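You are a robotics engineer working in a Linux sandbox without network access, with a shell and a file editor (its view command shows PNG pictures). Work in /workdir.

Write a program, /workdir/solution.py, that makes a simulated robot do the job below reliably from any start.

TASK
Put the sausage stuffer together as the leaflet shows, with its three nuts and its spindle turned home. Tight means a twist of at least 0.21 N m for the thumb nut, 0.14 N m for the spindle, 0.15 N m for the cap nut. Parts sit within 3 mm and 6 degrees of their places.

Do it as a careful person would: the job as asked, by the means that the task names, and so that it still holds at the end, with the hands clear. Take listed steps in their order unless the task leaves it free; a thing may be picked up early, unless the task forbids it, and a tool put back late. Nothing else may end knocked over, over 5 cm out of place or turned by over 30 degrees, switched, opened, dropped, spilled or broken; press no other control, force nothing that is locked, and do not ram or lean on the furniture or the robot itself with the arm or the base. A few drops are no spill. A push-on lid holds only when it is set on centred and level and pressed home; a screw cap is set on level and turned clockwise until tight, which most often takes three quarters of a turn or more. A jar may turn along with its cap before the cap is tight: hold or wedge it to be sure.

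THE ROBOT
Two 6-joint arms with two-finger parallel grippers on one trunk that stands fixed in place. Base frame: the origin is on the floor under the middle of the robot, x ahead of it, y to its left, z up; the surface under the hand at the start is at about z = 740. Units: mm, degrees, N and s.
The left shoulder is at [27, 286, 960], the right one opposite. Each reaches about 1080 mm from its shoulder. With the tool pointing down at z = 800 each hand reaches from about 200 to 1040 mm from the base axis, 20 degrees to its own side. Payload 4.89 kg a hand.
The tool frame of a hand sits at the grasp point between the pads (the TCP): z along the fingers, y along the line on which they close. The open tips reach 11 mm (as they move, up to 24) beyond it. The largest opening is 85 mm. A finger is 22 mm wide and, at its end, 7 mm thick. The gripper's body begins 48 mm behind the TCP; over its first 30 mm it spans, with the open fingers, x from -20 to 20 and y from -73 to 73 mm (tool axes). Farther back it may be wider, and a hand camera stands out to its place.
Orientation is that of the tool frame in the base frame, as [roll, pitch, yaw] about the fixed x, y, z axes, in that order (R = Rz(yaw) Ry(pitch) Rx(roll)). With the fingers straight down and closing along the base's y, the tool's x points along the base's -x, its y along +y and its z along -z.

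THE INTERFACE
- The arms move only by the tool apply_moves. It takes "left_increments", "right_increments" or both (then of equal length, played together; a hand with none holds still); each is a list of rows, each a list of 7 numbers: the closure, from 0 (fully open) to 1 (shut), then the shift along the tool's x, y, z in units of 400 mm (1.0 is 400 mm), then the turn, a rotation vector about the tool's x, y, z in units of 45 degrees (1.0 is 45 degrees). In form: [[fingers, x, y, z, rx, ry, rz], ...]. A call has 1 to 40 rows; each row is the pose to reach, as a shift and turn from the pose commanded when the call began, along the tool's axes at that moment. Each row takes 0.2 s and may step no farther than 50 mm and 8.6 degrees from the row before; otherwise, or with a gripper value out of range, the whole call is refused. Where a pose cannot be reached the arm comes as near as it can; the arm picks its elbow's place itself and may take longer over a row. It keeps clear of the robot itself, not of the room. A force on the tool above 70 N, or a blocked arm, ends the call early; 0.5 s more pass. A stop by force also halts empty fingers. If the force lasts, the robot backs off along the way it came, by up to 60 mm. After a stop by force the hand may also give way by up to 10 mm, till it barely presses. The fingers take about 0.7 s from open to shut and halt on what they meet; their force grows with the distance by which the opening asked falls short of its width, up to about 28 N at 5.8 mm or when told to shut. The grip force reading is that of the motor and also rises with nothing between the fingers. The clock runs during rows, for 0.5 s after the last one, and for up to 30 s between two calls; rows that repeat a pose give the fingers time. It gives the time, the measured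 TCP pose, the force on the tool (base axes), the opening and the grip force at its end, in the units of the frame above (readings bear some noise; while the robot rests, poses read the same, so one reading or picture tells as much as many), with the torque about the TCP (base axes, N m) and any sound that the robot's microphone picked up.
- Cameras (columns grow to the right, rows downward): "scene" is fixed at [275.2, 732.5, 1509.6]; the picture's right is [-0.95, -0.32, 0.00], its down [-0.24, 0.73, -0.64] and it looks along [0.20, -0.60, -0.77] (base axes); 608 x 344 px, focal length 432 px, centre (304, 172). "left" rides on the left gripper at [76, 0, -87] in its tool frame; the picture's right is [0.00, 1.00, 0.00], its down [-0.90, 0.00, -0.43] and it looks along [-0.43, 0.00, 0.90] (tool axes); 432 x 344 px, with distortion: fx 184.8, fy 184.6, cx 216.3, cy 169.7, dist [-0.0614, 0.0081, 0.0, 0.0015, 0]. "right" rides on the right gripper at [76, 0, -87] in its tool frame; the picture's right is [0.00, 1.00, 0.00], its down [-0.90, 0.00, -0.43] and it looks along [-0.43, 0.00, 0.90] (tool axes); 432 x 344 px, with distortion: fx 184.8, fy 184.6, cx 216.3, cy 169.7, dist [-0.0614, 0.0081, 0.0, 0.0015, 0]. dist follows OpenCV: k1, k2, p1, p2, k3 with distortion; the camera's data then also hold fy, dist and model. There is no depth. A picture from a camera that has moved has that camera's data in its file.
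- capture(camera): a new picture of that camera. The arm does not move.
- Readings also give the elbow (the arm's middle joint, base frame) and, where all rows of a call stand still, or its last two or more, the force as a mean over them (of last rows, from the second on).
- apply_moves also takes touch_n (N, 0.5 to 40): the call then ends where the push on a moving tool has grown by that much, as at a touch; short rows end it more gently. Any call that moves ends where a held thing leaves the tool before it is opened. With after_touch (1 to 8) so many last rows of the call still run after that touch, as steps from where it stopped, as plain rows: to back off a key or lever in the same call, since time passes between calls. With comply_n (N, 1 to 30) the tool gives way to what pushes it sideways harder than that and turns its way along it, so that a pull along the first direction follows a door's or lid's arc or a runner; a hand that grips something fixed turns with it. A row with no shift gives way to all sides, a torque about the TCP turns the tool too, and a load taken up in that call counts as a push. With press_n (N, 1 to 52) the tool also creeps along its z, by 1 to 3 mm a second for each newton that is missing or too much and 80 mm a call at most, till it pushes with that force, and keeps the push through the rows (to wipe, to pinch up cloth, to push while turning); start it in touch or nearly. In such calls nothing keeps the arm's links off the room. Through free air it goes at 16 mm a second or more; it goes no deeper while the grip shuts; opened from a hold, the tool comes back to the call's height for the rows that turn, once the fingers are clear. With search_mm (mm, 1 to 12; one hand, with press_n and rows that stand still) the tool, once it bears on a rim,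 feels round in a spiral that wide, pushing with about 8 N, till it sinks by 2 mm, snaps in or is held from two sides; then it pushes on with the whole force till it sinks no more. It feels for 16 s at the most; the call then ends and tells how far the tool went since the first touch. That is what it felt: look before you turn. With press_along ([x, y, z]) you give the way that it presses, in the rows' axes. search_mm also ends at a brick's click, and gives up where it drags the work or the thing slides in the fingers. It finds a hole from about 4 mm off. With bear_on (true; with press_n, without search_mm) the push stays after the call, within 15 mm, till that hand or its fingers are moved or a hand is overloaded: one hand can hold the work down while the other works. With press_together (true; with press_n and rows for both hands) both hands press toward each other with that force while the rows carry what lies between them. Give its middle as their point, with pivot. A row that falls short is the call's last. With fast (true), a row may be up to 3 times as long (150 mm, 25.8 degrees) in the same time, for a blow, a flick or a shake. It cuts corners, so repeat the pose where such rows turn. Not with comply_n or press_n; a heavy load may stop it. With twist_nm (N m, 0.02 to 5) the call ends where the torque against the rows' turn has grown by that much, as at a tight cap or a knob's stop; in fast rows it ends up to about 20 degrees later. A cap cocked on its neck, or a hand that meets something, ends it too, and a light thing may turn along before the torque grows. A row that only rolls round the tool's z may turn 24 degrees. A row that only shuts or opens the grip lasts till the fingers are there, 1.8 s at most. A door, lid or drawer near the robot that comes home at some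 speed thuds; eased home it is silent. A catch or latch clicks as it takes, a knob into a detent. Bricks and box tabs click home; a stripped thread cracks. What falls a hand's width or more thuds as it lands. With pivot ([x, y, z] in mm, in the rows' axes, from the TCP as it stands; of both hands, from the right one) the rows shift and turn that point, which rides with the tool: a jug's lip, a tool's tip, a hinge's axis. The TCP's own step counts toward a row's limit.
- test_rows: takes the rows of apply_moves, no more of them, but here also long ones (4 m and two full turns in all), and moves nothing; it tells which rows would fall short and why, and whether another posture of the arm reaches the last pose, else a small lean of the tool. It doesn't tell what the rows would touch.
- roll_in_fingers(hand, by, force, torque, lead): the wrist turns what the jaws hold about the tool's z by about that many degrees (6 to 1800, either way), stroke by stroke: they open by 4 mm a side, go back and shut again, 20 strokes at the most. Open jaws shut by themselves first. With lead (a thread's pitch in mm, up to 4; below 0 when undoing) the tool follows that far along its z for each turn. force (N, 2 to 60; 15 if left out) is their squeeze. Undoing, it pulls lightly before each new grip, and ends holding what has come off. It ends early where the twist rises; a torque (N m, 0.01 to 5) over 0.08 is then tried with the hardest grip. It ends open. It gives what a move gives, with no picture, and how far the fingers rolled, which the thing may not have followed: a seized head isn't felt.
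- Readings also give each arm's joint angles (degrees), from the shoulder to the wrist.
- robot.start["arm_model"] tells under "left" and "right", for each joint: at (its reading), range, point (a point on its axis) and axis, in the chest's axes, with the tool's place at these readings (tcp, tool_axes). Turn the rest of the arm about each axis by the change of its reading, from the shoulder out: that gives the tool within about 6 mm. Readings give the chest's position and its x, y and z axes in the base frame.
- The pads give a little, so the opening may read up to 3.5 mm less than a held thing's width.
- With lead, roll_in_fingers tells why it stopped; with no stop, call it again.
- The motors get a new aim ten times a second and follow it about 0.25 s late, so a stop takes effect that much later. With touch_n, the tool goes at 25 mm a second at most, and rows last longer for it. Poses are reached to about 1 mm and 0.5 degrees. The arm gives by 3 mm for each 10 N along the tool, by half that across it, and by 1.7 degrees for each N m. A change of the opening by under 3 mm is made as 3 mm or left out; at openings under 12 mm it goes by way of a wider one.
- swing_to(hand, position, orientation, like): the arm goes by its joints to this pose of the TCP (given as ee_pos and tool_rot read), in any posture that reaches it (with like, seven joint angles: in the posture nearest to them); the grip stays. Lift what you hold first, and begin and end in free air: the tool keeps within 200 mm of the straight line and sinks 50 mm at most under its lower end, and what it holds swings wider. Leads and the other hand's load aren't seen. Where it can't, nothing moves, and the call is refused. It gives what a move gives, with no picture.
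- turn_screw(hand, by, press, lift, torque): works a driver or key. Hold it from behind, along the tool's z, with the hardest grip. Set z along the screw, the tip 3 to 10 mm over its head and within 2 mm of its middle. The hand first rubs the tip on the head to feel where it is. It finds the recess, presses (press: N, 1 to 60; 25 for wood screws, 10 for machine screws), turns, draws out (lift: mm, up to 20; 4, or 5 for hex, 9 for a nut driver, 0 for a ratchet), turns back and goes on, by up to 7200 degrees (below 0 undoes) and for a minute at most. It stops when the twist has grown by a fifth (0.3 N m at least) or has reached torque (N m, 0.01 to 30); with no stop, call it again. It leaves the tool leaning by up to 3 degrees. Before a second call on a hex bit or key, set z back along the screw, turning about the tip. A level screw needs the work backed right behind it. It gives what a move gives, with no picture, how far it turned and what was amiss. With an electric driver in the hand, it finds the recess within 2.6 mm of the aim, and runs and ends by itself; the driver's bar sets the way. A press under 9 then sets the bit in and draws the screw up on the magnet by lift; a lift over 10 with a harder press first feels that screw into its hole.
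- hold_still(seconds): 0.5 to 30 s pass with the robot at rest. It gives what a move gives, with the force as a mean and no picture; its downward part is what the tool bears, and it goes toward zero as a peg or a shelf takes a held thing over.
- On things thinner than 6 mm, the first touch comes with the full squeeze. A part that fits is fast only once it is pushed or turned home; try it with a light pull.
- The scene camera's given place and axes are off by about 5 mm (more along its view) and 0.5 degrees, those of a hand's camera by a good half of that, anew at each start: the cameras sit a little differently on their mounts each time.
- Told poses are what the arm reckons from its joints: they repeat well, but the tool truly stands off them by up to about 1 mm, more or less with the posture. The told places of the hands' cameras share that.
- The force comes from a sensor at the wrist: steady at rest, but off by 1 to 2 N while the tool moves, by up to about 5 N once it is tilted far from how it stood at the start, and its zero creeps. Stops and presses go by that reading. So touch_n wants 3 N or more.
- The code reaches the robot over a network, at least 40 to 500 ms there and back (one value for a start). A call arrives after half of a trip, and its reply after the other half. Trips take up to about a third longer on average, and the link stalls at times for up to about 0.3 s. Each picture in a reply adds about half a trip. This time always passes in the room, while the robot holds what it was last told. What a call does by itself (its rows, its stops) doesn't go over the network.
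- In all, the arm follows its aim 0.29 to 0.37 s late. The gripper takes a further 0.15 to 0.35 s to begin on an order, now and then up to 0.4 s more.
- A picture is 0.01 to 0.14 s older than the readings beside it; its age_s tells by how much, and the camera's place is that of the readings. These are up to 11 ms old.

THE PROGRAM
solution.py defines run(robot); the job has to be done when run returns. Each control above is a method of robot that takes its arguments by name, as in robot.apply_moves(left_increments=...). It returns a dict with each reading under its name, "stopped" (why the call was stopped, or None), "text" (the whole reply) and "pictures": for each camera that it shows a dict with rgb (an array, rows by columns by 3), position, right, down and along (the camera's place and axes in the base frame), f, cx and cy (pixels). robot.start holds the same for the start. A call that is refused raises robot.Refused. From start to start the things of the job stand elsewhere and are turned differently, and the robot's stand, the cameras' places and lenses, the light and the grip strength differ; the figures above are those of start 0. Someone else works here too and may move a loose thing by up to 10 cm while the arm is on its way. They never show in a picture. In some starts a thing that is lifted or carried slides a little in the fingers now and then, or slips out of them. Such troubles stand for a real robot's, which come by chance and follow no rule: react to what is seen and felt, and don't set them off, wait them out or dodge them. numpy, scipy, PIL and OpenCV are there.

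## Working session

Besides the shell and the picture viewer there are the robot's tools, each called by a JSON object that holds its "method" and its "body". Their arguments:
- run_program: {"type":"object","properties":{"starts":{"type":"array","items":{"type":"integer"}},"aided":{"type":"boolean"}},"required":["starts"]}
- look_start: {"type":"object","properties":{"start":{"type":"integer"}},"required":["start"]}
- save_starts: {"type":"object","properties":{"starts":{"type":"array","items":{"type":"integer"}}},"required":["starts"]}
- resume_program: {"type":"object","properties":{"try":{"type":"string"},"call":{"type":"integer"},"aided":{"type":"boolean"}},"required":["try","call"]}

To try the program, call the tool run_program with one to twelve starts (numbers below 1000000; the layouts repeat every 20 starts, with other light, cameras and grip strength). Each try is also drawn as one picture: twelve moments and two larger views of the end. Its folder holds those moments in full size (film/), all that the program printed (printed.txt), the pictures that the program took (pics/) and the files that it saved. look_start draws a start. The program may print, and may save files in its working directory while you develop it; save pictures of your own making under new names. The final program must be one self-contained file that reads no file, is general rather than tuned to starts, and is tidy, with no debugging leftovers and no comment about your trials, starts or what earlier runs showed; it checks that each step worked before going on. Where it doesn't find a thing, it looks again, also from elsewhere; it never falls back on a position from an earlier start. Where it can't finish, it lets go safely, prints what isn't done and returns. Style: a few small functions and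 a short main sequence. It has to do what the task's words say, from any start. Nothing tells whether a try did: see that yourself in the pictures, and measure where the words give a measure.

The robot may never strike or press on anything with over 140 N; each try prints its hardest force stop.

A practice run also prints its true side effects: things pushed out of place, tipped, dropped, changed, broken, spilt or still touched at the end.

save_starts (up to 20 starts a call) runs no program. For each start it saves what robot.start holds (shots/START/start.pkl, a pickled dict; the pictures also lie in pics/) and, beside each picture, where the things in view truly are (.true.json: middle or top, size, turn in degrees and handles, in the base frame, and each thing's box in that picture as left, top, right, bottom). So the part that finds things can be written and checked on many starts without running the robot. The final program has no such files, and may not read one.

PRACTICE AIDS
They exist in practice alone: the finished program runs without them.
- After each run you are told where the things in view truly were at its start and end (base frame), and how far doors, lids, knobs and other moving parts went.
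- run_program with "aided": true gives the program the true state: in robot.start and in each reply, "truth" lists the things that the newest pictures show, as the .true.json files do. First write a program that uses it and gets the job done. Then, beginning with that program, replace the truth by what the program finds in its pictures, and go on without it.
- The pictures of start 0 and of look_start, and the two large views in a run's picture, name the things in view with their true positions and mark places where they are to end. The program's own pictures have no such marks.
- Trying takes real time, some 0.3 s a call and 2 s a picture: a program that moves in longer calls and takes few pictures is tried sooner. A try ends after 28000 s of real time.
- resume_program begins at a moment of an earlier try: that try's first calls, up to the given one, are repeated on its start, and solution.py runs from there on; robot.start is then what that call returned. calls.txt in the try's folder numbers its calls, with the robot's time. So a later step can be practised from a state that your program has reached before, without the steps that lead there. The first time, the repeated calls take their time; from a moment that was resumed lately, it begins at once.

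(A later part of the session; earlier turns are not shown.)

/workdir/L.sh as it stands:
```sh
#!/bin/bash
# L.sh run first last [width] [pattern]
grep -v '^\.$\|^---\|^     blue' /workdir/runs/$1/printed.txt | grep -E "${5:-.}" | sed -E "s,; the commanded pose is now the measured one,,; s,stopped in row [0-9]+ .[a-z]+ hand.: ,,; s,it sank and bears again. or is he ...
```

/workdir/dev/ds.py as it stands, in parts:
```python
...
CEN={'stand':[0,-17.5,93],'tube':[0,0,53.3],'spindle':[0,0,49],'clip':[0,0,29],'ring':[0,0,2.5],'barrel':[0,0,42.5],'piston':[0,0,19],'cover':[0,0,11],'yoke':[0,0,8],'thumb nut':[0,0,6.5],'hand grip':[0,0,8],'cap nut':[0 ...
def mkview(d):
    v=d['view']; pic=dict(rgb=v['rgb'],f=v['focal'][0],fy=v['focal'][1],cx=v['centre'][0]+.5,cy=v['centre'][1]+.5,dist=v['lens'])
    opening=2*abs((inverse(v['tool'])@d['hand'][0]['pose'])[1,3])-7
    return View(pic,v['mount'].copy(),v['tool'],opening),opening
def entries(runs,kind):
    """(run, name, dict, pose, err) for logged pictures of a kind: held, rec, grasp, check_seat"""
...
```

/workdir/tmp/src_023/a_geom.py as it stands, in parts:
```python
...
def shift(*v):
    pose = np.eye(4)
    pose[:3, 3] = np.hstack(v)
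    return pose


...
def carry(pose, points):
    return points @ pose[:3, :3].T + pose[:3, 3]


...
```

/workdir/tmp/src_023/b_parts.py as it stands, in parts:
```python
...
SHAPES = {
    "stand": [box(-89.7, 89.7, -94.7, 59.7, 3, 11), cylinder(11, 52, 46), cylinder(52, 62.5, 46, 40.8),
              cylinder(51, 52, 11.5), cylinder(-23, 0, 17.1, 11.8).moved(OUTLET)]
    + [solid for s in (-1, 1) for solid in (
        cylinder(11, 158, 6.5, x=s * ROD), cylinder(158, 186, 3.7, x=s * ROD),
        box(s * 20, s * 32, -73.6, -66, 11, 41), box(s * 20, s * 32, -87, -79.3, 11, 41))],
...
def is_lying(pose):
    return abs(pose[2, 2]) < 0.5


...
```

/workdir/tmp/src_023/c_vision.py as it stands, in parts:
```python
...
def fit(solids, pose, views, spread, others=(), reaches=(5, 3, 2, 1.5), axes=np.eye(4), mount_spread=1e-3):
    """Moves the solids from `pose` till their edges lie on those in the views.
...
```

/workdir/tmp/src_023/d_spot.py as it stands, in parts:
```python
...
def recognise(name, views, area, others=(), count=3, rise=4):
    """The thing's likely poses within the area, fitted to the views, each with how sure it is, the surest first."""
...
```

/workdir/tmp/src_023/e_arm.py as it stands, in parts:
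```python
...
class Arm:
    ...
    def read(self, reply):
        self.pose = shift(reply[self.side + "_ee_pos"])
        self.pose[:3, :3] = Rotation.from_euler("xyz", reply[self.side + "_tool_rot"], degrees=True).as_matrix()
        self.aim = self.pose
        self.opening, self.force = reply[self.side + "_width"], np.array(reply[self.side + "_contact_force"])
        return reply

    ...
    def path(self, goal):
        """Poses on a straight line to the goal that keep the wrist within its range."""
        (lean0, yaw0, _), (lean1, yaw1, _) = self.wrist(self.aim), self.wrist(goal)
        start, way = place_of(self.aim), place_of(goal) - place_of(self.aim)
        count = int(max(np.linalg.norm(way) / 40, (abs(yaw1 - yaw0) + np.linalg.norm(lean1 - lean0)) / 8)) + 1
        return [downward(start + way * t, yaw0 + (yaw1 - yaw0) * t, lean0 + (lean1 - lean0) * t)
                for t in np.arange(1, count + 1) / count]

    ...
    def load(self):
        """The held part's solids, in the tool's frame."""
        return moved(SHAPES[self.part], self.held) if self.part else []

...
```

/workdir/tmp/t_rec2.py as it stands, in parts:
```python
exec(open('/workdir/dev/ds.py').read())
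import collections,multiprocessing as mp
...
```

View /workdir/tmp/a.png

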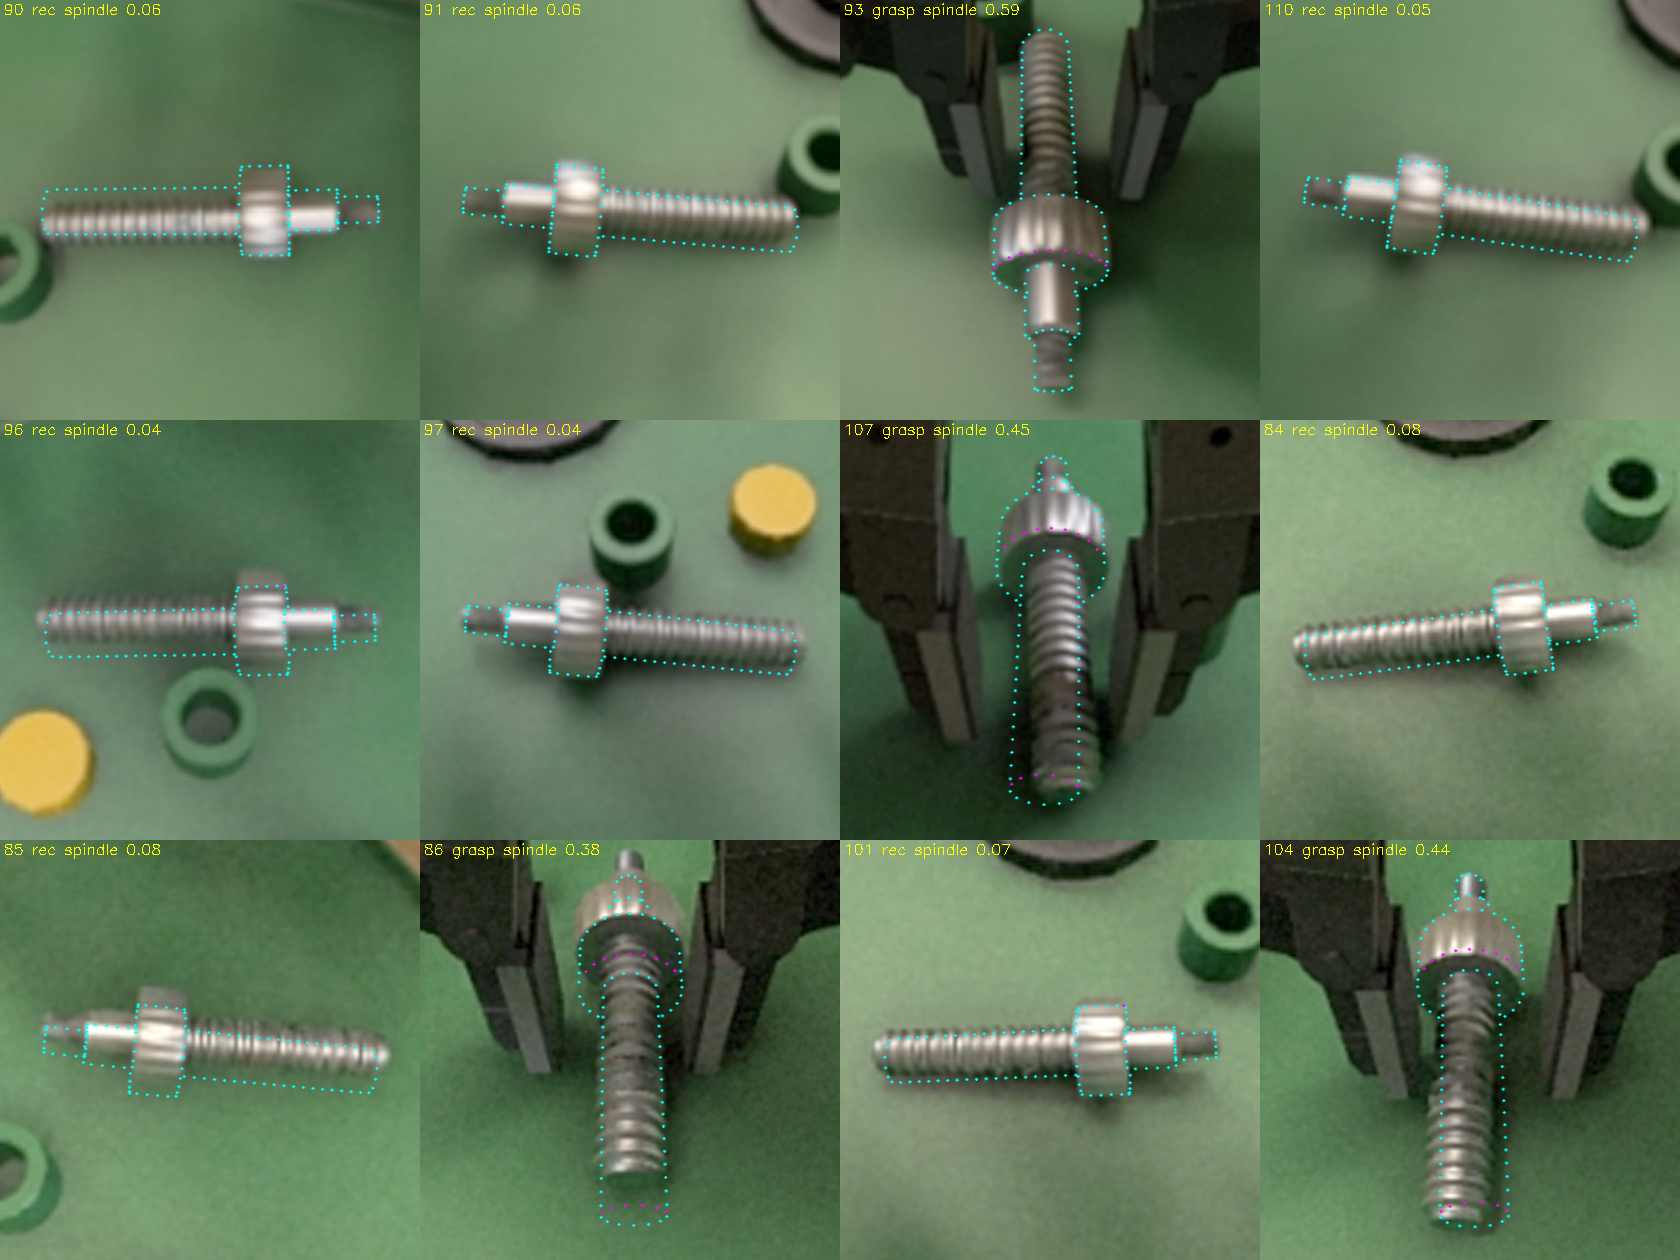

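```bash
cd /workdir; cat dev/ds.py; ls runs; ls runs/023_start6 | grep -v '^d[0-9]'; ls runs/023_start6/pics | head
```

```text
"""datasets from logged runs"""
exec(open('/workdir/dev/off.py').read())
import json,re
TN={**NAMES}
CEN={'stand':[0,-17.5,93],'tube':[0,0,53.3],'spindle':[0,0,49],'clip':[0,0,29],'ring':[0,0,2.5],'barrel':[0,0,42.5],'piston':[0,0,19],'cover':[0,0,11],'yoke':[0,0,8],'thumb nut':[0,0,6.5],'hand grip':[0,0,8],'cap nut':[0,0,8.5]}
def mkview(d):
    v=d['view']; pic=dict(rgb=v['rgb'],f=v['focal'][0],fy=v['focal'][1],cx=v['centre'][0]+.5,cy=v['centre'][1]+.5,dist=v['lens'])
    opening=2*abs((inverse(v['tool'])@d['hand'][0]['pose'])[1,3])-7
    return View(pic,v['mount'].copy(),v['tool'],opening),opening
def entries(runs,kind):
    """(run, name, dict, pose, err) for logged pictures of a kind: held, rec, grasp, check_seat"""
    for run in sorted(sum([glob.glob('/workdir/runs/%s*'%r) for r in runs],[])):
        pat={'held':r'\]\s+held (.+?) q','rec':r'\]\s+recognise (.+?) \d','grasp':r'fit grasp (.+?) q','check_seat':r'fit check_seat (.+?) q'}[kind]
        lines=[l for l in open(run+'/printed.txt') if re.search(pat,l)]
        ds=[(f,d) for f in sorted(glob.glob(run+'/d*.pkl')) for d in [pickle.load(open(f,'rb'))] if d['label'].startswith(kind+' ')]
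        if kind=='rec': ds=[(ds[i][0],[ds[i][1],ds[i+1][1]]) for i in range(0,len(ds)-1,2)]
        else: ds=[(f,[d]) for f,d in ds]
        assert len(ds)==len(lines),(run,len(ds),len(lines))
        for (f,dd),l in zip(ds,lines):
            name=re.search(pat,l).group(1); m=re.search(r'err\[([^]]*)\] tilt(\d+)',l)
            if not m: continue
            pose=dd[0]['pose'] if 'pose' in dd[0] else dd[0]['solids'][0]['pose']@inverse(FIRST[name])
            yield f[len('/workdir/runs/'):-4],name,dd,pose,np.array(m.group(1).split(),float),int(m.group(2))
FIRST=pickle.load(open('/workdir/tmp/first_old.pkl','rb'))
002_start1
003_start1
004_start1
005_start19
006_start19
007_start19
008_start19
009_start19
010_start19
011_start19
012_start19
013_start19
014_start19
015_start0
015_start1
015_start10
015_start11
015_start2
015_start3
015_start4
015_start5
015_start6
015_start7
015_start8
015_start9
016_start32
016_start33
016_start34
016_start35
016_start36
016_start37
016_start38
016_start39
017_start0
017_start19
017_start2
017_start7
018_start0
018_start1
018_start19
018_start2
018_start4
018_start6
018_start7
018_start9
019_start1
019_start19
019_start2
019_start4
019_start6
019_start7
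020_start2
021_start2
022_start2
023_start1
023_start10
023_start14
023_start4
023_start6
023_start7
calls.txt
film
film.png
pics
printed.txt
solution.py
state0.pkl
state1.pkl
state2.pkl
state3.pkl
state4.pkl
state5.pkl
state6.pkl
state7.pkl
state8.pkl
state9.pkl
000_left.json
000_left.png
000_right.json
000_right.png
000_scene.json
000_scene.png
005_right.json
005_right.png
007_right.json
007_right.png
```

```bash
cd /workdir; cat dev/off.py; cat > tmp/mk.py <<'E'
exec(open('/workdir/dev/ds.py').read())
out={}
for kind in ('rec','held','grasp'):
    out[kind]=[]
    for run in sorted(glob.glob('/workdir/runs/0*')):
        r=os.path.basename(run)
        if r<'015': continue
        try: out[kind]+=[e for e in entries([r+'/../'+r],kind) if e[0].split('/')[0]==r]
        except Exception as x: print(kind,r,repr(x)[:80])
    import collections; print(kind,collections.Counter(e[1] for e in out[kind]))
pickle.dump(out,open('/workdir/tmp/all.pkl','wb'))
E
python3 tmp/mk.py
```

```text
"""offline helpers: exec the sources + harness"""
import glob,pickle,sys,os
for _f in sorted(glob.glob('/workdir/src/*.py'))+['/workdir/dev/harness.py']: exec(compile(open(_f).read(),_f,'exec'))
def _sol(d):
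    s=Solid.__new__(Solid); s.__dict__.update(d); return s
def loadd(run,n):
    d=pickle.load(open(glob.glob('/workdir/runs/%s*/d%03d.pkl'%(run,n))[0],'rb')); v=View.__new__(View); v.__dict__.update(d['view'])
    v.smooth=cv2.GaussianBlur(np.sqrt(v.rgb.astype(np.float32)/255),(0,0),0.6); v.hand=[_sol(h) for h in d['hand']]
    return v,[_sol(h) for h in d['solids']],[_sol(h) for h in d['others']]
def loadp(f,mount):
    d=pickle.load(open(f,'rb')); T=shift(d['p']); T[:3,:3]=d['R']
    return View(d['pic'],np.array(mount,float),T,moved(hand_solids(d.get('w',85))[:-2],T))
def mont(ims,cols,out='/workdir/tmp/a.png'):
    w=max(i.shape[1] for i in ims);h=max(i.shape[0] for i in ims); cols=min(cols,len(ims))
    W=np.zeros((h*((len(ims)+cols-1)//cols),w*cols,3),np.uint8)
    for k,i in enumerate(ims): W[(k//cols)*h:(k//cols)*h+i.shape[0],(k%cols)*w:(k%cols)*w+i.shape[1]]=i
    cv2.imwrite(out,W[:,:,::-1])
def fitdims(build,x0,sig,views,reaches=(4,3,2,1.5,1.5,1.2)):
    """build(x,k) -> solids in the world for view k"""
    x=np.array(x0,float); x0=x.copy(); sig=np.array(sig,float)
    for reach in reaches:
        M=[]
        for k,v in enumerate(views):
            S=build(x,k); eye=place_of(v.camera()); pts,along,w=visible_edges(v,S,())
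            found,normal,cl=nearest_edges(v,v.pixels(pts),along,reach); M.append((pts,found,normal,w*cl))
        def res(x):
            out=[]
            for k,(v,(pts,found,normal,w)) in enumerate(zip(views,M)):
                allp=np.vstack([s.edges(place_of(v.camera())) for s in build(x,k)])[:,:3]
                i=np.linalg.norm(allp[None]-pts[:,None],axis=2).argmin(1); d=allp[i]-pts; d[np.linalg.norm(d,axis=1)>0.01]=0
                out.append(((v.pixels(pts+d)-found)*normal).sum(1))
            return np.hstack(out)
        W=np.hstack([m[3] for m in M]); r=res(x); J=np.column_stack([(res(x+e*1e-4)-r)/1e-4 for e in np.eye(len(x))]); dx=0*x
        for it in range(8):
            w=W/(1+((r+J@dx)/(0.4*reach))**2)**2; H=J.T@(J*w[:,None])+np.diag(.3/sig**2); dx=-np.linalg.solve(H,J.T@(w*r)+.3*(x-x0)/sig**2)
        x=x+dx
    e=r+J@dx; return x,np.sqrt((w*e*e).sum()/w.sum())
rec Counter({'ring': 30, 'tube': 27, 'clip': 26, 'thumb nut': 22, 'spindle': 20, 'barrel': 14, 'cover': 12, 'yoke': 12, 'hand grip': 12, 'piston': 11, 'cap nut': 10})
held Counter({'clip': 45, 'thumb nut': 44, 'tube': 41, 'spindle': 41, 'ring': 38, 'hand grip': 32, 'barrel': 28, 'yoke': 26, 'cover': 23, 'cap nut': 23, 'piston': 22})
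grasp Counter({'ring': 36, 'spindle': 26, 'thumb nut': 22, 'tube': 21, 'clip': 20, 'barrel': 14, 'hand grip': 12, 'piston': 11, 'cover': 11, 'yoke': 11, 'cap nut': 10})
```

```bash
cd /workdir; cat > tmp/t_sp.py <<'E'
exec(open('/workdir/dev/ds.py').read())
D=pickle.load(open('/workdir/tmp/all.pkl','rb'))
def feat(v,l,g,blur=0.6,norm=False):
    s=cv2.GaussianBlur(np.sqrt(v.rgb.astype(np.float32)/255),(0,0),0.6); m=s.mean(2,keepdims=True)
    c=(s-m)/((m+0.1)/0.7 if norm else 1)
    if blur>0.6: c=cv2.GaussianBlur(c,(0,0),(blur**2-.36)**.5)
    v.smooth=(l*m+g*c).astype(np.float32)
cfgs=eval(sys.argv[1]); names=sys.argv[2].split(',')
for cfg in cfgs:
    print('cfg',cfg)
    for nm in names:
        rows=[]
        for f,name,dd,pose,e,tilt in D['rec']:
            if name!=nm or np.linalg.norm(e)>40: continue
            if name=='spindle' and tilt<45: continue
            true=carry(pose,np.array(CEN[name],float))-e
            views=[mkview(d)[0] for d in dd]
            for v in views: feat(v,*cfg)
            F=recognise(name,views,true[:2]+[[-170],[170]])
            s,p=F[0]; err=carry(p,np.array(CEN[name],float))-true
            rows.append((f,s,err,np.degrees(np.arcsin(p[2,2])),tilt))
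        E=np.array([r[2] for r in rows])
        print(nm,'n',len(rows),'xy',np.sort(np.hypot(E[:,0],E[:,1])).round(1),'\n  z',np.sort(E[:,2]).round(1),'\n  sure',np.sort([r[1] for r in rows]).round(2),'\n  pitch',[(round(r[3]),90-r[4]) for r in rows] if nm=='spindle' else '')
E
time python3 tmp/t_sp.py "[(1,1),(0.5,2),(0.3,3),(0.15,3),(0.3,3,0.9),(0.3,3,0.6,True)]" spindle
```

```text
cfg (1, 1)
spindle n 18 xy [0.3 0.3 0.9 1.4 1.5 1.8 1.8 1.9 1.9 2.  2.1 2.2 2.3 2.4 2.5 2.5 2.5 2.5] 
  z [-9.  -8.8 -8.7 -8.6 -8.4 -8.3 -8.1 -8.1 -7.8 -7.6 -6.6 -5.8 -1.8 -1.8 -1.1 -0.6 -0.6  0.3] 
  sure [0.02 0.02 0.04 0.05 0.05 0.05 0.05 0.05 0.06 0.06 0.06 0.07 0.07 0.07 0.08 0.08 0.08 0.09] 
  pitch [(7, 7), (7, 7), (0, -3), (5, 7), (-8, -13), (5, 7), (-8, -13), (10, 7), (10, 7), (10, 7), (8, 7), (8, 7), (10, 7), (10, 7), (10, 7), (8, 7), (11, 7), (4, 7)]
cfg (0.5, 2)
spindle n 18 xy [0.2 0.3 0.3 0.8 0.9 1.  1.1 1.6 1.7 1.7 1.9 1.9 1.9 2.2 2.3 2.5 2.5 2.5] 
  z [-8.2 -8.2 -7.9 -7.7 -7.7 -6.9 -6.7 -3.6 -3.5 -2.3 -1.9 -1.7 -1.7 -1.3 -0.6 -0.6 -0.6  0.1] 
  sure [0.03 0.03 0.03 0.04 0.04 0.04 0.04 0.05 0.05 0.05 0.06 0.06 0.06 0.06 0.06 0.07 0.08 0.08] 
  pitch [(7, 7), (8, 7), (-1, -3), (4, 7), (-10, -13), (4, 7), (-10, -13), (9, 7), (10, 7), (8, 7), (7, 7), (8, 7), (10, 7), (9, 7), (10, 7), (7, 7), (11, 7), (6, 7)]
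cfg (0.3, 3)
spindle n 18 xy [0.3 0.3 0.4 0.5 0.6 0.7 0.7 0.8 0.9 0.9 0.9 1.  1.  1.1 1.1 1.6 1.9 1.9] 
  z [-4.1 -2.3 -2.2 -1.9 -1.8 -1.8 -1.4 -1.4 -1.  -0.9 -0.6  0.   0.   0.3  3.1  3.2  3.7  3.8] 
  sure [0.04 0.04 0.06 0.06 0.06 0.06 0.06 0.06 0.06 0.07 0.07 0.08 0.08 0.08 0.08 0.09 0.1  0.11] 
  pitch [(8, 7), (7, 7), (-1, -3), (7, 7), (-10, -13), (7, 7), (-10, -13), (9, 7), (8, 7), (8, 7), (7, 7), (-1, 7), (1, 7), (0, 7), (2, 7), (8, 7), (10, 7), (9, 7)]
cfg (0.15, 3)
spindle n 18 xy [0.3 0.3 0.4 0.4 0.5 0.5 0.5 0.7 0.7 0.8 0.8 0.8 0.9 0.9 1.  1.  1.5 1.5] 
  z [-3.8 -2.3 -2.1 -1.8 -1.2 -1.2 -1.  -0.9 -0.8 -0.3  0.2  0.2  0.2  0.5  2.8  2.9  3.2  3.6] 
  sure [0.03 0.03 0.04 0.04 0.04 0.04 0.05 0.05 0.05 0.05 0.05 0.05 0.06 0.06 0.06 0.07 0.08 0.08] 
  pitch [(8, 7), (8, 7), (-1, -3), (7, 7), (-10, -13), (7, 7), (-10, -13), (9, 7), (7, 7), (9, 7), (6, 7), (0, 7), (6, 7), (2, 7), (2, 7), (1, 7), (10, 7), (10, 7)]
cfg (0.3, 3, 0.9)
spindle n 18 xy [0.2 0.3 0.3 0.4 0.6 0.6 0.7 0.7 0.8 0.8 0.9 0.9 1.  1.1 1.7 1.8 2.1 2.1] 
  z [-3.4 -2.5 -2.1 -1.8 -1.7 -1.7 -1.4 -1.4 -1.4 -1.2 -1.1 -0.3 -0.3  0.1  3.4  3.7  3.7  4.1] 
  sure [0.03 0.03 0.04 0.05 0.05 0.05 0.05 0.05 0.05 0.05 0.05 0.06 0.07 0.07 0.07 0.07 0.09 0.09] 
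  pitch [(9, 7), (8, 7), (-1, -3), (6, 7), (-10, -13), (6, 7), (-10, -13), (9, 7), (9, 7), (8, 7), (6, 7), (7, 7), (0, 7), (0, 7), (0, 7), (1, 7), (9, 7), (8, 7)]
cfg (0.3, 3, 0.6, True)
spindle n 18 xy [0.3 0.3 0.3 0.4 0.5 0.5 0.7 0.7 0.8 0.9 0.9 1.  1.  1.1 1.2 1.3 1.3 1.4] 
  z [-1.8 -1.6 -1.4 -1.4 -1.4 -1.2 -1.  -0.7 -0.5 -0.5 -0.3  0.1  0.4  0.6  2.5  2.5  2.9  3. ] 
  sure [0.05 0.05 0.07 0.08 0.08 0.09 0.09 0.09 0.09 0.1  0.1  0.1  0.11 0.12 0.13 0.13 0.13 0.13] 
  pitch [(8, 7), (4, 7), (-3, -3), (9, 7), (-11, -13), (9, 7), (-11, -13), (8, 7), (7, 7), (8, 7), (2, 7), (1, 7), (8, 7), (2, 7), (3, 7), (6, 7), (11, 7), (10, 7)]
real	2m4.448s
user	2m1.823s
sys	0m3.087s
```

```bash
cd /workdir; cat > tmp/t_all.py <<'E'
exec(open('/workdir/dev/ds.py').read())
D=pickle.load(open('/workdir/tmp/all.pkl','rb'))
def feat(v,l,g,off=0.1):
    s=cv2.GaussianBlur(np.sqrt(v.rgb.astype(np.float32)/255),(0,0),0.6); m=s.mean(2,keepdims=True)
    v.smooth=(l*m+g*((s-m)/(m+off) if off else s-m)).astype(np.float32)
rng=np.random.default_rng(0)
def pct(x): return ' '.join('%4.1f'%v for v in np.percentile(np.abs(x),[50,90,100]))
cfgs=eval(sys.argv[1]); kind=sys.argv[2]
for nm in (sys.argv[3].split(',') if len(sys.argv)>3 else CEN):
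    ents=[e for e in D[kind] if e[1]==nm and np.linalg.norm(e[4])<15 and e[0]>='017']
    if not ents or (kind=='held' and nm=='clip'): continue
    for cfg in cfgs:
        rng=np.random.default_rng(0); rows=[]
        for f,name,dd,pose,e,tilt in ents:
            views=[mkview(d)[0] for d in dd]
            for v in views: feat(v,*cfg)
            truep=shift(-e)@pose; T=views[-1].tool
            for k in range(2):
                if kind=='rec':
                    t=6 if is_lying(pose) else 1e-3
                    p,q=fit(SHAPES[name],shift(rng.normal(0,1,3)*[1.5,1.5,1])@truep,views,[6,6,4,t,t,5])
                elif kind=='grasp':
                    p,q=fit(SHAPES[name],shift(rng.normal(0,1,3)*[.7,.7,.3])@truep,views,[2,2,.5,.3,.3,2],axes=T)
                else:
                    p,q=fit(SHAPES[name],shift(T[:3,:3]@(rng.normal(0,1,3)*[1.5,0,1.5]))@truep,views,[3,.3,3,.3,3,.3],axes=T)
                c=np.array(CEN[name],float); d=carry(p,c)-carry(truep,c)
                rows.append([*(d if kind=='rec' else d@T[:3,:3]),q])
        R=np.array(rows)
        print('%-10s %-16s n%3d  xy %s | z %s (mean %4.1f)| q min %.2f med %.2f'%(nm,cfg,len(R),pct(np.hypot(R[:,0],R[:,1])),pct(R[:,2]),R[:,2].mean(),R[:,3].min(),np.median(R[:,3])))
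E
C="[(1,1,0),(0.6,1.5),(0.3,2.1),(0.15,2.1)]"
(python3 tmp/t_all.py "$C" rec > tmp/o1.txt; python3 tmp/t_all.py "$C" grasp > tmp/o3.txt) & python3 tmp/t_all.py "$C" held > tmp/o2.txt; wait; echo REC; cat tmp/o1.txt; echo HELD; cat tmp/o2.txt; echo GRASP; cat tmp/o3.txt
```

```text
REC
tube       (1, 1, 0)        n 54  xy  1.2  1.6  2.2 | z  0.5  1.2  2.0 (mean  0.2)| q min 0.71 med 0.76
tube       (0.6, 1.5)       n 54  xy  1.3  1.9  2.4 | z  0.6  1.8  2.2 (mean  0.5)| q min 0.53 med 0.70
tube       (0.3, 2.1)       n 54  xy  0.9  1.9  2.4 | z  1.2  2.9  3.0 (mean  1.4)| q min 0.41 med 0.55
tube       (0.15, 2.1)      n 54  xy  0.9  1.8  2.6 | z  1.3  3.0  3.4 (mean  1.6)| q min 0.40 med 0.52
spindle    (1, 1, 0)        n 40  xy  1.7  2.8  4.1 | z  1.1  7.5  8.8 (mean -2.1)| q min 0.40 med 0.52
spindle    (0.6, 1.5)       n 40  xy  1.6  2.4  5.2 | z  1.2  4.0  8.7 (mean -1.5)| q min 0.43 med 0.55
spindle    (0.3, 2.1)       n 40  xy  1.0  1.3  1.5 | z  0.6  1.8  4.4 (mean -0.5)| q min 0.49 med 0.56
spindle    (0.15, 2.1)      n 40  xy  0.9  1.2  1.4 | z  0.7  2.2  4.3 (mean -0.3)| q min 0.47 med 0.54
clip       (1, 1, 0)        n 40  xy  0.5  2.0  3.5 | z  0.6  4.0  9.8 (mean  0.4)| q min 0.41 med 0.67
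clip       (0.6, 1.5)       n 40  xy  0.5  1.1  3.8 | z  1.5  3.5 23.2 (mean  0.7)| q min 0.46 med 0.69
clip       (0.3, 2.1)       n 40  xy  0.5  1.1  3.6 | z  1.9  3.9 22.3 (mean  1.1)| q min 0.44 med 0.68
clip       (0.15, 2.1)      n 40  xy  0.6  1.1  3.5 | z  1.7  3.9 23.0 (mean  1.1)| q min 0.43 med 0.68
ring       (1, 1, 0)        n 60  xy  0.5  1.0  1.3 | z  1.4  2.2  2.6 (mean  1.2)| q min 0.80 med 0.91
ring       (0.6, 1.5)       n 60  xy  0.6  1.0  1.1 | z  0.8  2.0  2.4 (mean  0.7)| q min 0.70 med 0.77
ring       (0.3, 2.1)       n 60  xy  0.6  1.0  1.2 | z  0.7  2.0  2.4 (mean  0.7)| q min 0.69 med 0.76
ring       (0.15, 2.1)      n 60  xy  0.6  1.0  1.2 | z  0.7  2.0  2.4 (mean  0.7)| q min 0.69 med 0.76
barrel     (1, 1, 0)        n 28  xy  0.3  0.5  0.7 | z  1.0  4.1  4.2 (mean -1.1)| q min 0.36 med 0.57
barrel     (0.6, 1.5)       n 28  xy  0.3  0.7  2.4 | z  1.2  3.0  4.6 (mean  0.0)| q min 0.26 med 0.61
barrel     (0.3, 2.1)       n 28  xy  0.3  0.7  3.2 | z  1.4  2.4  4.6 (mean  1.0)| q min 0.24 med 0.61
barrel     (0.15, 2.1)      n 28  xy  0.3  0.7  3.2 | z  1.5  2.6  4.8 (mean  1.1)| q min 0.24 med 0.59
piston     (1, 1, 0)        n 22  xy  0.6  1.0  1.4 | z  0.6  0.9  1.0 (mean  0.5)| q min 0.64 med 0.72
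piston     (0.6, 1.5)       n 22  xy  0.7  1.1  1.4 | z  0.8  1.4  1.4 (mean  0.8)| q min 0.59 med 0.68
piston     (0.3, 2.1)       n 22  xy  0.7  1.2  1.2 | z  1.5  2.4  2.4 (mean  1.6)| q min 0.51 med 0.60
piston     (0.15, 2.1)      n 22  xy  0.7  1.2  1.2 | z  1.8  2.7  2.8 (mean  2.0)| q min 0.48 med 0.59
cover      (1, 1, 0)        n 24  xy  0.7  1.0  1.1 | z  0.3  0.4  0.5 (mean -0.2)| q min 0.69 med 0.72
cover      (0.6, 1.5)       n 24  xy  0.7  1.0  1.1 | z  0.2  0.5  0.6 (mean -0.0)| q min 0.64 med 0.67
cover      (0.3, 2.1)       n 24  xy  0.7  1.3  1.3 | z  0.2  0.7  0.8 (mean  0.2)| q min 0.62 med 0.65
cover      (0.15, 2.1)      n 24  xy  0.7  1.3  1.3 | z  0.2  0.7  0.8 (mean  0.3)| q min 0.62 med 0.64
yoke       (1, 1, 0)        n 24  xy  0.7  0.9  1.2 | z  0.3  0.6  0.8 (mean -0.2)| q min 0.79 med 0.91
yoke       (0.6, 1.5)       n 24  xy  0.8  1.2  1.3 | z  0.4  0.7  1.2 (mean -0.3)| q min 0.67 med 0.79
yoke       (0.3, 2.1)       n 24  xy  0.8  1.2  1.5 | z  0.4  0.7  1.4 (mean -0.3)| q min 0.65 med 0.77
yoke       (0.15, 2.1)      n 24  xy  0.8  1.2  1.4 | z  0.4  0.7  1.5 (mean -0.3)| q min 0.64 med 0.77
thumb nut  (1, 1, 0)        n 44  xy  0.5  1.2  1.3 | z  1.0  1.5  1.7 (mean  0.9)| q min 0.78 med 0.83
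thumb nut  (0.6, 1.5)       n 44  xy  0.5  1.3  1.5 | z  2.7  3.2  3.5 (mean  2.4)| q min 0.68 med 0.73
thumb nut  (0.3, 2.1)       n 44  xy  0.5  1.3  1.5 | z  3.1  4.2  4.7 (mean  2.9)| q min 0.64 med 0.70
thumb nut  (0.15, 2.1)      n 44  xy  0.5  1.3  1.5 | z  3.1  4.3  4.9 (mean  2.9)| q min 0.63 med 0.70
hand grip  (1, 1, 0)        n 24  xy  0.8  1.2  1.2 | z  0.4  0.8  0.9 (mean -0.4)| q min 0.59 med 0.61
hand grip  (0.6, 1.5)       n 24  xy  0.8  1.2  1.2 | z  0.6  0.8  0.9 (mean -0.6)| q min 0.61 med 0.64
hand grip  (0.3, 2.1)       n 24  xy  0.9  1.2  1.2 | z  0.5  0.7  0.7 (mean -0.4)| q min 0.47 med 0.57
hand grip  (0.15, 2.1)      n 24  xy  1.0  1.2  1.2 | z  0.4  0.6  0.6 (mean -0.4)| q min 0.38 med 0.54
cap nut    (1, 1, 0)        n 20  xy  0.9  1.2  1.2 | z  0.6  1.0  1.6 (mean  0.7)| q min 0.75 med 0.81
cap nut    (0.6, 1.5)       n 20  xy  1.0  1.3  1.3 | z  3.3  3.9  4.1 (mean  3.3)| q min 0.61 med 0.66
cap nut    (0.3, 2.1)       n 20  xy  0.9  1.3  1.3 | z  3.7  4.3  4.9 (mean  3.9)| q min 0.55 med 0.62
cap nut    (0.15, 2.1)      n 20  xy  0.8  1.3  1.3 | z  3.8  4.3  5.0 (mean  3.9)| q min 0.54 med 0.61
HELD
tube       (1, 1, 0)        n 82  xy  0.6  1.8  4.2 | z  1.6  2.2  5.6 (mean  0.5)| q min 0.43 med 0.64
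tube       (0.6, 1.5)       n 82  xy  0.7  2.0  4.0 | z  1.4  3.0  3.8 (mean -0.2)| q min 0.41 med 0.57
tube       (0.3, 2.1)       n 82  xy  1.0  2.5  4.2 | z  1.6  3.6  5.6 (mean -1.2)| q min 0.35 med 0.50
tube       (0.15, 2.1)      n 82  xy  1.0  2.5  4.3 | z  1.2  3.9  5.5 (mean -1.5)| q min 0.27 med 0.46
spindle    (1, 1, 0)        n 82  xy  0.7  1.8  3.8 | z  0.6  2.5  5.3 (mean  0.8)| q min 0.46 med 0.69
spindle    (0.6, 1.5)       n 82  xy  0.6  2.2  3.8 | z  0.8  2.2  5.1 (mean  0.7)| q min 0.46 med 0.67
spindle    (0.3, 2.1)       n 82  xy  0.8  2.3  4.3 | z  1.1  2.8  4.2 (mean  0.8)| q min 0.29 med 0.63
spindle    (0.15, 2.1)      n 82  xy  0.9  2.9  5.2 | z  1.4  2.8  5.0 (mean  1.0)| q min 0.28 med 0.55
ring       (1, 1, 0)        n 76  xy  0.5  0.8  1.5 | z  0.6  1.3  1.7 (mean  0.4)| q min 0.51 med 0.72
ring       (0.6, 1.5)       n 76  xy  0.5  1.0  1.6 | z  0.6  1.1  2.0 (mean  0.5)| q min 0.55 med 0.73
ring       (0.3, 2.1)       n 76  xy  0.5  0.9  2.0 | z  0.7  1.1  2.1 (mean  0.5)| q min 0.39 med 0.73
ring       (0.15, 2.1)      n 76  xy  0.5  0.9  1.9 | z  0.6  1.1  2.0 (mean  0.5)| q min 0.40 med 0.72
barrel     (1, 1, 0)        n 56  xy  0.4  0.9  1.6 | z  0.5  2.8  3.4 (mean  0.8)| q min 0.47 med 0.71
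barrel     (0.6, 1.5)       n 56  xy  0.5  0.9  1.4 | z  0.6  2.9  3.8 (mean  0.9)| q min 0.51 med 0.67
barrel     (0.3, 2.1)       n 56  xy  0.5  1.0  1.5 | z  0.7  3.0  4.0 (mean  1.1)| q min 0.47 med 0.62
barrel     (0.15, 2.1)      n 56  xy  0.5  1.2  2.2 | z  0.6  3.1  4.0 (mean  1.1)| q min 0.42 med 0.58
piston     (1, 1, 0)        n 44  xy  0.5  1.1  4.5 | z  0.3  1.2  1.6 (mean  0.1)| q min 0.36 med 0.74
piston     (0.6, 1.5)       n 44  xy  0.5  1.0  3.5 | z  0.4  1.0  3.2 (mean -0.4)| q min 0.41 med 0.70
piston     (0.3, 2.1)       n 44  xy  0.6  1.3  4.2 | z  0.5  1.6  2.6 (mean -0.4)| q min 0.41 med 0.63
piston     (0.15, 2.1)      n 44  xy  0.7  1.4  4.2 | z  0.5  1.7  2.7 (mean -0.5)| q min 0.40 med 0.56
cover      (1, 1, 0)        n 46  xy  0.5  0.7  2.1 | z  0.7  1.4  4.1 (mean  0.7)| q min 0.31 med 0.61
cover      (0.6, 1.5)       n 46  xy  0.5  0.9  2.4 | z  1.5  2.3  3.6 (mean  1.3)| q min 0.46 med 0.64
cover      (0.3, 2.1)       n 46  xy  0.6  1.1  2.4 | z  1.6  2.6  3.6 (mean  1.6)| q min 0.49 med 0.65
cover      (0.15, 2.1)      n 46  xy  0.6  1.1  2.4 | z  1.7  2.6  3.6 (mean  1.6)| q min 0.48 med 0.65
yoke       (1, 1, 0)        n 52  xy  0.5  1.2  1.7 | z  0.3  0.7  1.1 (mean  0.3)| q min 0.47 med 0.74
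yoke       (0.6, 1.5)       n 52  xy  0.5  1.5  3.0 | z  0.6  1.0  2.2 (mean  0.6)| q min 0.54 med 0.78
yoke       (0.3, 2.1)       n 52  xy  0.5  1.7  3.9 | z  0.6  1.1  2.4 (mean  0.6)| q min 0.56 med 0.77
yoke       (0.15, 2.1)      n 52  xy  0.5  1.8  4.0 | z  0.6  1.2  2.5 (mean  0.6)| q min 0.56 med 0.76
thumb nut  (1, 1, 0)        n 88  xy  0.7  1.3  5.1 | z  0.8  1.4  4.9 (mean  0.2)| q min 0.48 med 0.78
thumb nut  (0.6, 1.5)       n 88  xy  0.8  1.6  2.7 | z  0.9  1.8  2.9 (mean  0.5)| q min 0.60 med 0.73
thumb nut  (0.3, 2.1)       n 88  xy  0.9  1.7  3.0 | z  1.1  2.1  3.3 (mean  0.7)| q min 0.60 med 0.73
thumb nut  (0.15, 2.1)      n 88  xy  0.9  1.7  2.8 | z  1.2  2.3  3.1 (mean  0.7)| q min 0.52 med 0.72
hand grip  (1, 1, 0)        n 64  xy  0.5  0.9  3.6 | z  0.7  0.9  4.8 (mean  0.4)| q min 0.28 med 0.57
hand grip  (0.6, 1.5)       n 64  xy  0.5  1.2  3.6 | z  0.6  1.2  3.0 (mean  0.3)| q min 0.40 med 0.60
hand grip  (0.3, 2.1)       n 64  xy  0.5  1.1  2.6 | z  0.6  1.3  2.8 (mean  0.2)| q min 0.36 med 0.56
hand grip  (0.15, 2.1)      n 64  xy  0.6  1.2  2.5 | z  0.7  1.6  2.9 (mean  0.2)| q min 0.28 med 0.53
cap nut    (1, 1, 0)        n 46  xy  0.5  0.9  1.2 | z  0.4  1.1  1.7 (mean  0.3)| q min 0.63 med 0.73
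cap nut    (0.6, 1.5)       n 46  xy  2.0  3.0  3.5 | z  2.1  3.3  4.1 (mean  1.7)| q min 0.61 med 0.72
cap nut    (0.3, 2.1)       n 46  xy  2.2  2.9  3.7 | z  2.5  3.5  4.2 (mean  1.9)| q min 0.62 med 0.71
cap nut    (0.15, 2.1)      n 46  xy  2.2  3.0  3.6 | z  2.5  3.6  4.1 (mean  1.9)| q min 0.61 med 0.71
GRASP
tube       (1, 1, 0)        n 40  xy  1.0  1.5  1.9 | z  0.2  0.4  0.5 (mean  0.1)| q min 0.60 med 0.71
tube       (0.6, 1.5)       n 40  xy  1.0  1.5  1.8 | z  0.2  0.5  0.7 (mean -0.2)| q min 0.52 med 0.63
tube       (0.3, 2.1)       n 40  xy  1.2  1.8  2.2 | z  0.4  0.8  1.0 (mean -0.4)| q min 0.44 med 0.55
tube       (0.15, 2.1)      n 40  xy  1.2  1.6  2.3 | z  0.4  0.8  0.9 (mean -0.4)| q min 0.38 med 0.52
spindle    (1, 1, 0)        n 52  xy  0.7  1.2  1.7 | z  0.3  0.6  1.0 (mean -0.1)| q min 0.45 med 0.60
spindle    (0.6, 1.5)       n 52  xy  0.7  1.1  1.6 | z  0.3  0.7  1.3 (mean -0.2)| q min 0.50 med 0.60
spindle    (0.3, 2.1)       n 52  xy  0.6  1.1  1.5 | z  0.3  0.7  1.1 (mean -0.1)| q min 0.44 med 0.55
spindle    (0.15, 2.1)      n 52  xy  0.6  1.2  1.5 | z  0.3  0.6  1.0 (mean -0.1)| q min 0.38 med 0.53
clip       (1, 1, 0)        n 40  xy  0.4  0.9  1.9 | z  0.2  0.4  0.6 (mean -0.1)| q min 0.32 med 0.84
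clip       (0.6, 1.5)       n 40  xy  0.5  1.0  1.8 | z  0.2  0.5  0.8 (mean -0.2)| q min 0.55 med 0.78
clip       (0.3, 2.1)       n 40  xy  0.5  1.4  2.9 | z  0.2  0.5  0.8 (mean -0.2)| q min 0.53 med 0.76
clip       (0.15, 2.1)      n 40  xy  0.5  1.5  2.7 | z  0.2  0.6  0.8 (mean -0.2)| q min 0.53 med 0.76
ring       (1, 1, 0)        n 72  xy  0.8  1.2  1.6 | z  0.4  1.2  1.5 (mean -0.4)| q min 0.62 med 0.77
ring       (0.6, 1.5)       n 72  xy  0.7  1.4  2.0 | z  0.4  0.9  1.4 (mean -0.4)| q min 0.55 med 0.69
ring       (0.3, 2.1)       n 72  xy  0.6  1.4  2.0 | z  0.4  0.9  1.3 (mean -0.4)| q min 0.55 med 0.69
ring       (0.15, 2.1)      n 72  xy  0.7  1.4  2.0 | z  0.4  0.9  1.3 (mean -0.4)| q min 0.55 med 0.69
barrel     (1, 1, 0)        n 28  xy  0.7  0.8  1.2 | z  0.2  0.5  0.8 (mean -0.0)| q min 0.47 med 0.53
barrel     (0.6, 1.5)       n 28  xy  1.0  1.4  1.6 | z  0.3  0.9  1.4 (mean  0.3)| q min 0.29 med 0.57
barrel     (0.3, 2.1)       n 28  xy  1.2  1.6  1.7 | z  0.4  1.2  1.6 (mean  0.5)| q min 0.30 med 0.59
barrel     (0.15, 2.1)      n 28  xy  1.2  1.7  1.8 | z  0.4  1.0  1.6 (mean  0.5)| q min 0.35 med 0.59
piston     (1, 1, 0)        n 22  xy  0.6  1.3  1.4 | z  0.1  0.3  0.4 (mean -0.1)| q min 0.82 med 0.86
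piston     (0.6, 1.5)       n 22  xy  0.7  1.1  1.2 | z  0.3  0.5  0.7 (mean -0.3)| q min 0.80 med 0.84
piston     (0.3, 2.1)       n 22  xy  0.7  1.0  1.3 | z  0.6  0.8  1.0 (mean -0.6)| q min 0.71 med 0.79
piston     (0.15, 2.1)      n 22  xy  0.8  1.0  1.3 | z  0.7  0.9  1.3 (mean -0.7)| q min 0.60 med 0.72
cover      (1, 1, 0)        n 22  xy  0.8  1.0  1.1 | z  0.5  0.6  0.6 (mean  0.4)| q min 0.53 med 0.61
cover      (0.6, 1.5)       n 22  xy  0.8  1.1  1.2 | z  0.5  0.6  0.7 (mean  0.5)| q min 0.61 med 0.67
cover      (0.3, 2.1)       n 22  xy  0.8  1.1  1.3 | z  0.5  0.6  0.7 (mean  0.5)| q min 0.62 med 0.68
cover      (0.15, 2.1)      n 22  xy  0.8  1.1  1.2 | z  0.5  0.6  0.6 (mean  0.5)| q min 0.62 med 0.67
yoke       (1, 1, 0)        n 22  xy  0.8  1.0  1.1 | z  0.2  0.3  0.4 (mean -0.2)| q min 0.81 med 0.87
yoke       (0.6, 1.5)       n 22  xy  0.9  1.0  1.2 | z  0.3  0.6  0.7 (mean -0.3)| q min 0.62 med 0.76
yoke       (0.3, 2.1)       n 22  xy  0.9  1.0  1.2 | z  0.3  0.5  0.7 (mean -0.3)| q min 0.60 med 0.73
yoke       (0.15, 2.1)      n 22  xy  0.9  1.1  1.2 | z  0.3  0.5  0.7 (mean -0.3)| q min 0.60 med 0.72
thumb nut  (1, 1, 0)        n 44  xy  0.6  1.1  1.3 | z  0.2  0.5  0.6 (mean -0.2)| q min 0.68 med 0.76
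thumb nut  (0.6, 1.5)       n 44  xy  0.9  1.3  1.9 | z  0.2  0.5  0.7 (mean -0.2)| q min 0.55 med 0.68
thumb nut  (0.3, 2.1)       n 44  xy  1.0  1.6  1.9 | z  0.2  0.5  0.7 (mean -0.2)| q min 0.52 med 0.66
thumb nut  (0.15, 2.1)      n 44  xy  1.1  1.7  1.9 | z  0.2  0.5  0.7 (mean -0.2)| q min 0.51 med 0.65
hand grip  (1, 1, 0)        n 24  xy  0.7  1.1  1.1 | z  0.0  0.2  0.4 (mean -0.1)| q min 0.53 med 0.58
hand grip  (0.6, 1.5)       n 24  xy  0.6  0.9  0.9 | z  0.1  0.2  0.3 (mean  0.1)| q min 0.55 med 0.62
hand grip  (0.3, 2.1)       n 24  xy  0.6  0.8  0.9 | z  0.5  0.6  0.6 (mean  0.4)| q min 0.49 med 0.58
hand grip  (0.15, 2.1)      n 24  xy  0.6  0.8  1.0 | z  0.6  0.8  0.8 (mean  0.6)| q min 0.45 med 0.56
cap nut    (1, 1, 0)        n 20  xy  0.6  1.0  1.1 | z  0.2  0.5  0.6 (mean -0.2)| q min 0.71 med 0.77
cap nut    (0.6, 1.5)       n 20  xy  0.7  1.8  1.9 | z  0.2  0.5  0.7 (mean -0.2)| q min 0.61 med 0.69
cap nut    (0.3, 2.1)       n 20  xy  1.0  1.8  2.1 | z  0.2  0.4  0.6 (mean -0.1)| q min 0.62 med 0.69
cap nut    (0.15, 2.1)      n 20  xy  1.0  1.8  2.0 | z  0.2  0.4  0.6 (mean -0.1)| q min 0.64 med 0.68
```

```bash
cd /workdir; ./L.sh 023_start4 1 400 220 | sed -n '/STEP 9/,/STEP 10/p' | grep -v 'find_at_seat\|stand_in_place\|survey' | tail -n +24; for s in 1 4 6 7 10 14; do echo "== $s"; ./L.sh 023_start$s 1 600 220 | grep -E 'push_in|STEP' | grep -v STEP | awk '{print $1,$4,$6,$7,$8,$9}' | tr '\n' ';'; echo; done
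```

```text
[520 1444s] push_in True left [-0.6 0.3 -8.1] angle -6 gap 30.0
 #521 apply left {'press_n': 4} p=[458.8, 153.7, 988.2] f=[1.6, 0.1, -0.1] w=27.2 :: 
[526 1456s] held spindle q0.61 [-2.7 0.1 0.9] [-0.4 -3.2 -0. ] err[ 1.7 -1.2 -0.5] tilt2 (was [ 1.8 -1. 0.4])
[531 1466s] held spindle q0.57 [1. 0.8 0.5] [-0.6 0.8 -0. ] err[ 1.4 -0.8 -0.8] tilt2 (was [ 1.6 -1.2 -0.4])
 #532 apply left {'touch_n': 5} p=[458.0, 152.0, 987.4] f=[1.8, -0.7, 1.7] w=27.2 :: touch
[532 1468s] push_in True left [-0.2 0.8 1.3] angle -6 gap 30.0
 #533 apply left {'press_n': 4} p=[456.9, 151.6, 986.9] f=[2.5, -0.6, 1.2] w=27.2 :: 
 #534 apply left {'touch_n': 4} p=[457.0, 151.6, 986.9] f=[1.7, -0.3, 0.0] w=27.2 :: touch
 #537 roll_ left {'hand': 'left', 'by': 1800, 'lead': 2.0, 'torque': 0.22} p=[457.3, 152.0, 981.1] f=[1.3, -0.5, 0.9] w=41.1 :: fingers rolled: 1050.0 | strokes: 7
 #540 roll_ left {'hand': 'left', 'by': 1800, 'lead': 2.0, 'torque': 0.22} p=[457.6, 151.9, 975.3] f=[1.4, -1.0, 1.1] w=41.1 :: fingers rolled: 972.0 | strokes: 8 | stopped: the twist at the wrist rose to the torque aske
[542 1631s] DONE spindle err[ 0.4 0.6 -0.4] tilt0
[542 1631s] STEP 10 hand grip
== 1
[62 True [-0.4 -0.3 0.3] angle;[96 True [ 2.1 -0.5 -6.9];[150 True [-0.6 0.1 0.1] angle;[181 True [-0.3 -0.4 -0.1] angle;[216 True [-0. -0.1 0.7] angle;[289 True [ 0.3 -0.2 -0.5];[318 True [ 0.2 0.2 -0.4];[353 True [-0.4 -0.4 -0.7] angle;[418 True [-0.7 -0.1 1.5] angle;[453 True [-0. 0.1 -0.6] angle;[483 True [ 0.2 -0.2 -0.6];
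== 4
[108 True [ 0.3 0.1 -0.6];[138 True [0. 0.3 0.1] angle;[196 True [-0.4 -0.3 0.8] angle;[235 True [-0.2 -0.2 0.1] angle;[263 True [-0.4 -0.4 -0.1] angle;[292 True [-0.3 0.1 -0.1] angle;[321 True [-0.4 -0.2 -0.3] angle;[356 True [ 0.2 -0.3 -0.1];[520 True [-0.6 0.3 -8.1] angle;[532 True [-0.2 0.8 1.3] angle;[571 True [-0.4 0.9 -0.1] angle;[601 True [ 0.6 0.5 -0.2];[617 True [-0.3 0.2 -0.5] angle;
== 6
[62 True [-1.2 3.8 -1.6] angle;[94 True [-0.8 1.2 -0.3] angle;[204 True [-0.7 1.1 2. ];[235 True [-0.6 -0.3 -0.4] angle;[265 True [0. 0.6 0.5] angle;[294 False [ -1.3 0.7 -12.5];[306 False [ 0.8 0.5 -20.4];[317 True [0.7 6. 1.7] angle;[347 True [-0.4 0.8 -4.7] angle;[384 True [-0.9 0.2 1.4] angle;
== 7
[125 True [ 0.6 -0.3 -0.2];[155 True [ 0.2 -0.6 0.;[271 True [-0.2 -0.2 -0.2] angle;[310 True [-0.3 -0.4 0.1] angle;[340 True [0.4 0.2 0.1] angle;[369 True [ 0.7 0.1 -0.2];[398 True [ 0.1 -0.5 1.1];[434 True [ 0.2 -0.6 0.2];[547 True [0.2 0.4 1. ];[584 True [-0.6 0.2 -0.2] angle;[614 True [ 0.4 0.3 -0.4];
== 10
[153 True [-1.3 0.1 0.9] angle;[185 True [-0.5 -0.8 0.2] angle;[295 True [0.4 0.6 0. ];[326 True [ 0.4 -0. 0.2];[358 True [-1.3 -2.2 0.9] angle;[386 True [-0.4 -0.3 -0.1] angle;[415 True [-0.6 -0.4 0.2] angle;[452 True [ 0.2 -0.1 -0.2];[511 True [-0.9 0. 2.8] angle;[548 True [ 0.3 0. -0.4];[578 True [-0.2 -0.3 -0.4] angle;
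== 14
[61 True [ 0.3 0.4 -0.2];[93 True [ 0.3 0.7 -0.9];[156 True [0.7 0.7 0.9] angle;[193 True [ 0.6 0.5 -0.2];[225 True [2. 0.3 1.9] angle;[254 True [ 0.5 -0.4 -0.3];[283 True [ 0.6 -0.6 -0.4];[318 True [ 0.6 -0.1 -0.3];[381 False [-0. -0.3 -9.2] angle;[389 True [ 0.2 -0.6 1.4];[424 True [ 0.4 -0.2 -0.2];[454 True [ 0.5 -0.7 -0.3];
```

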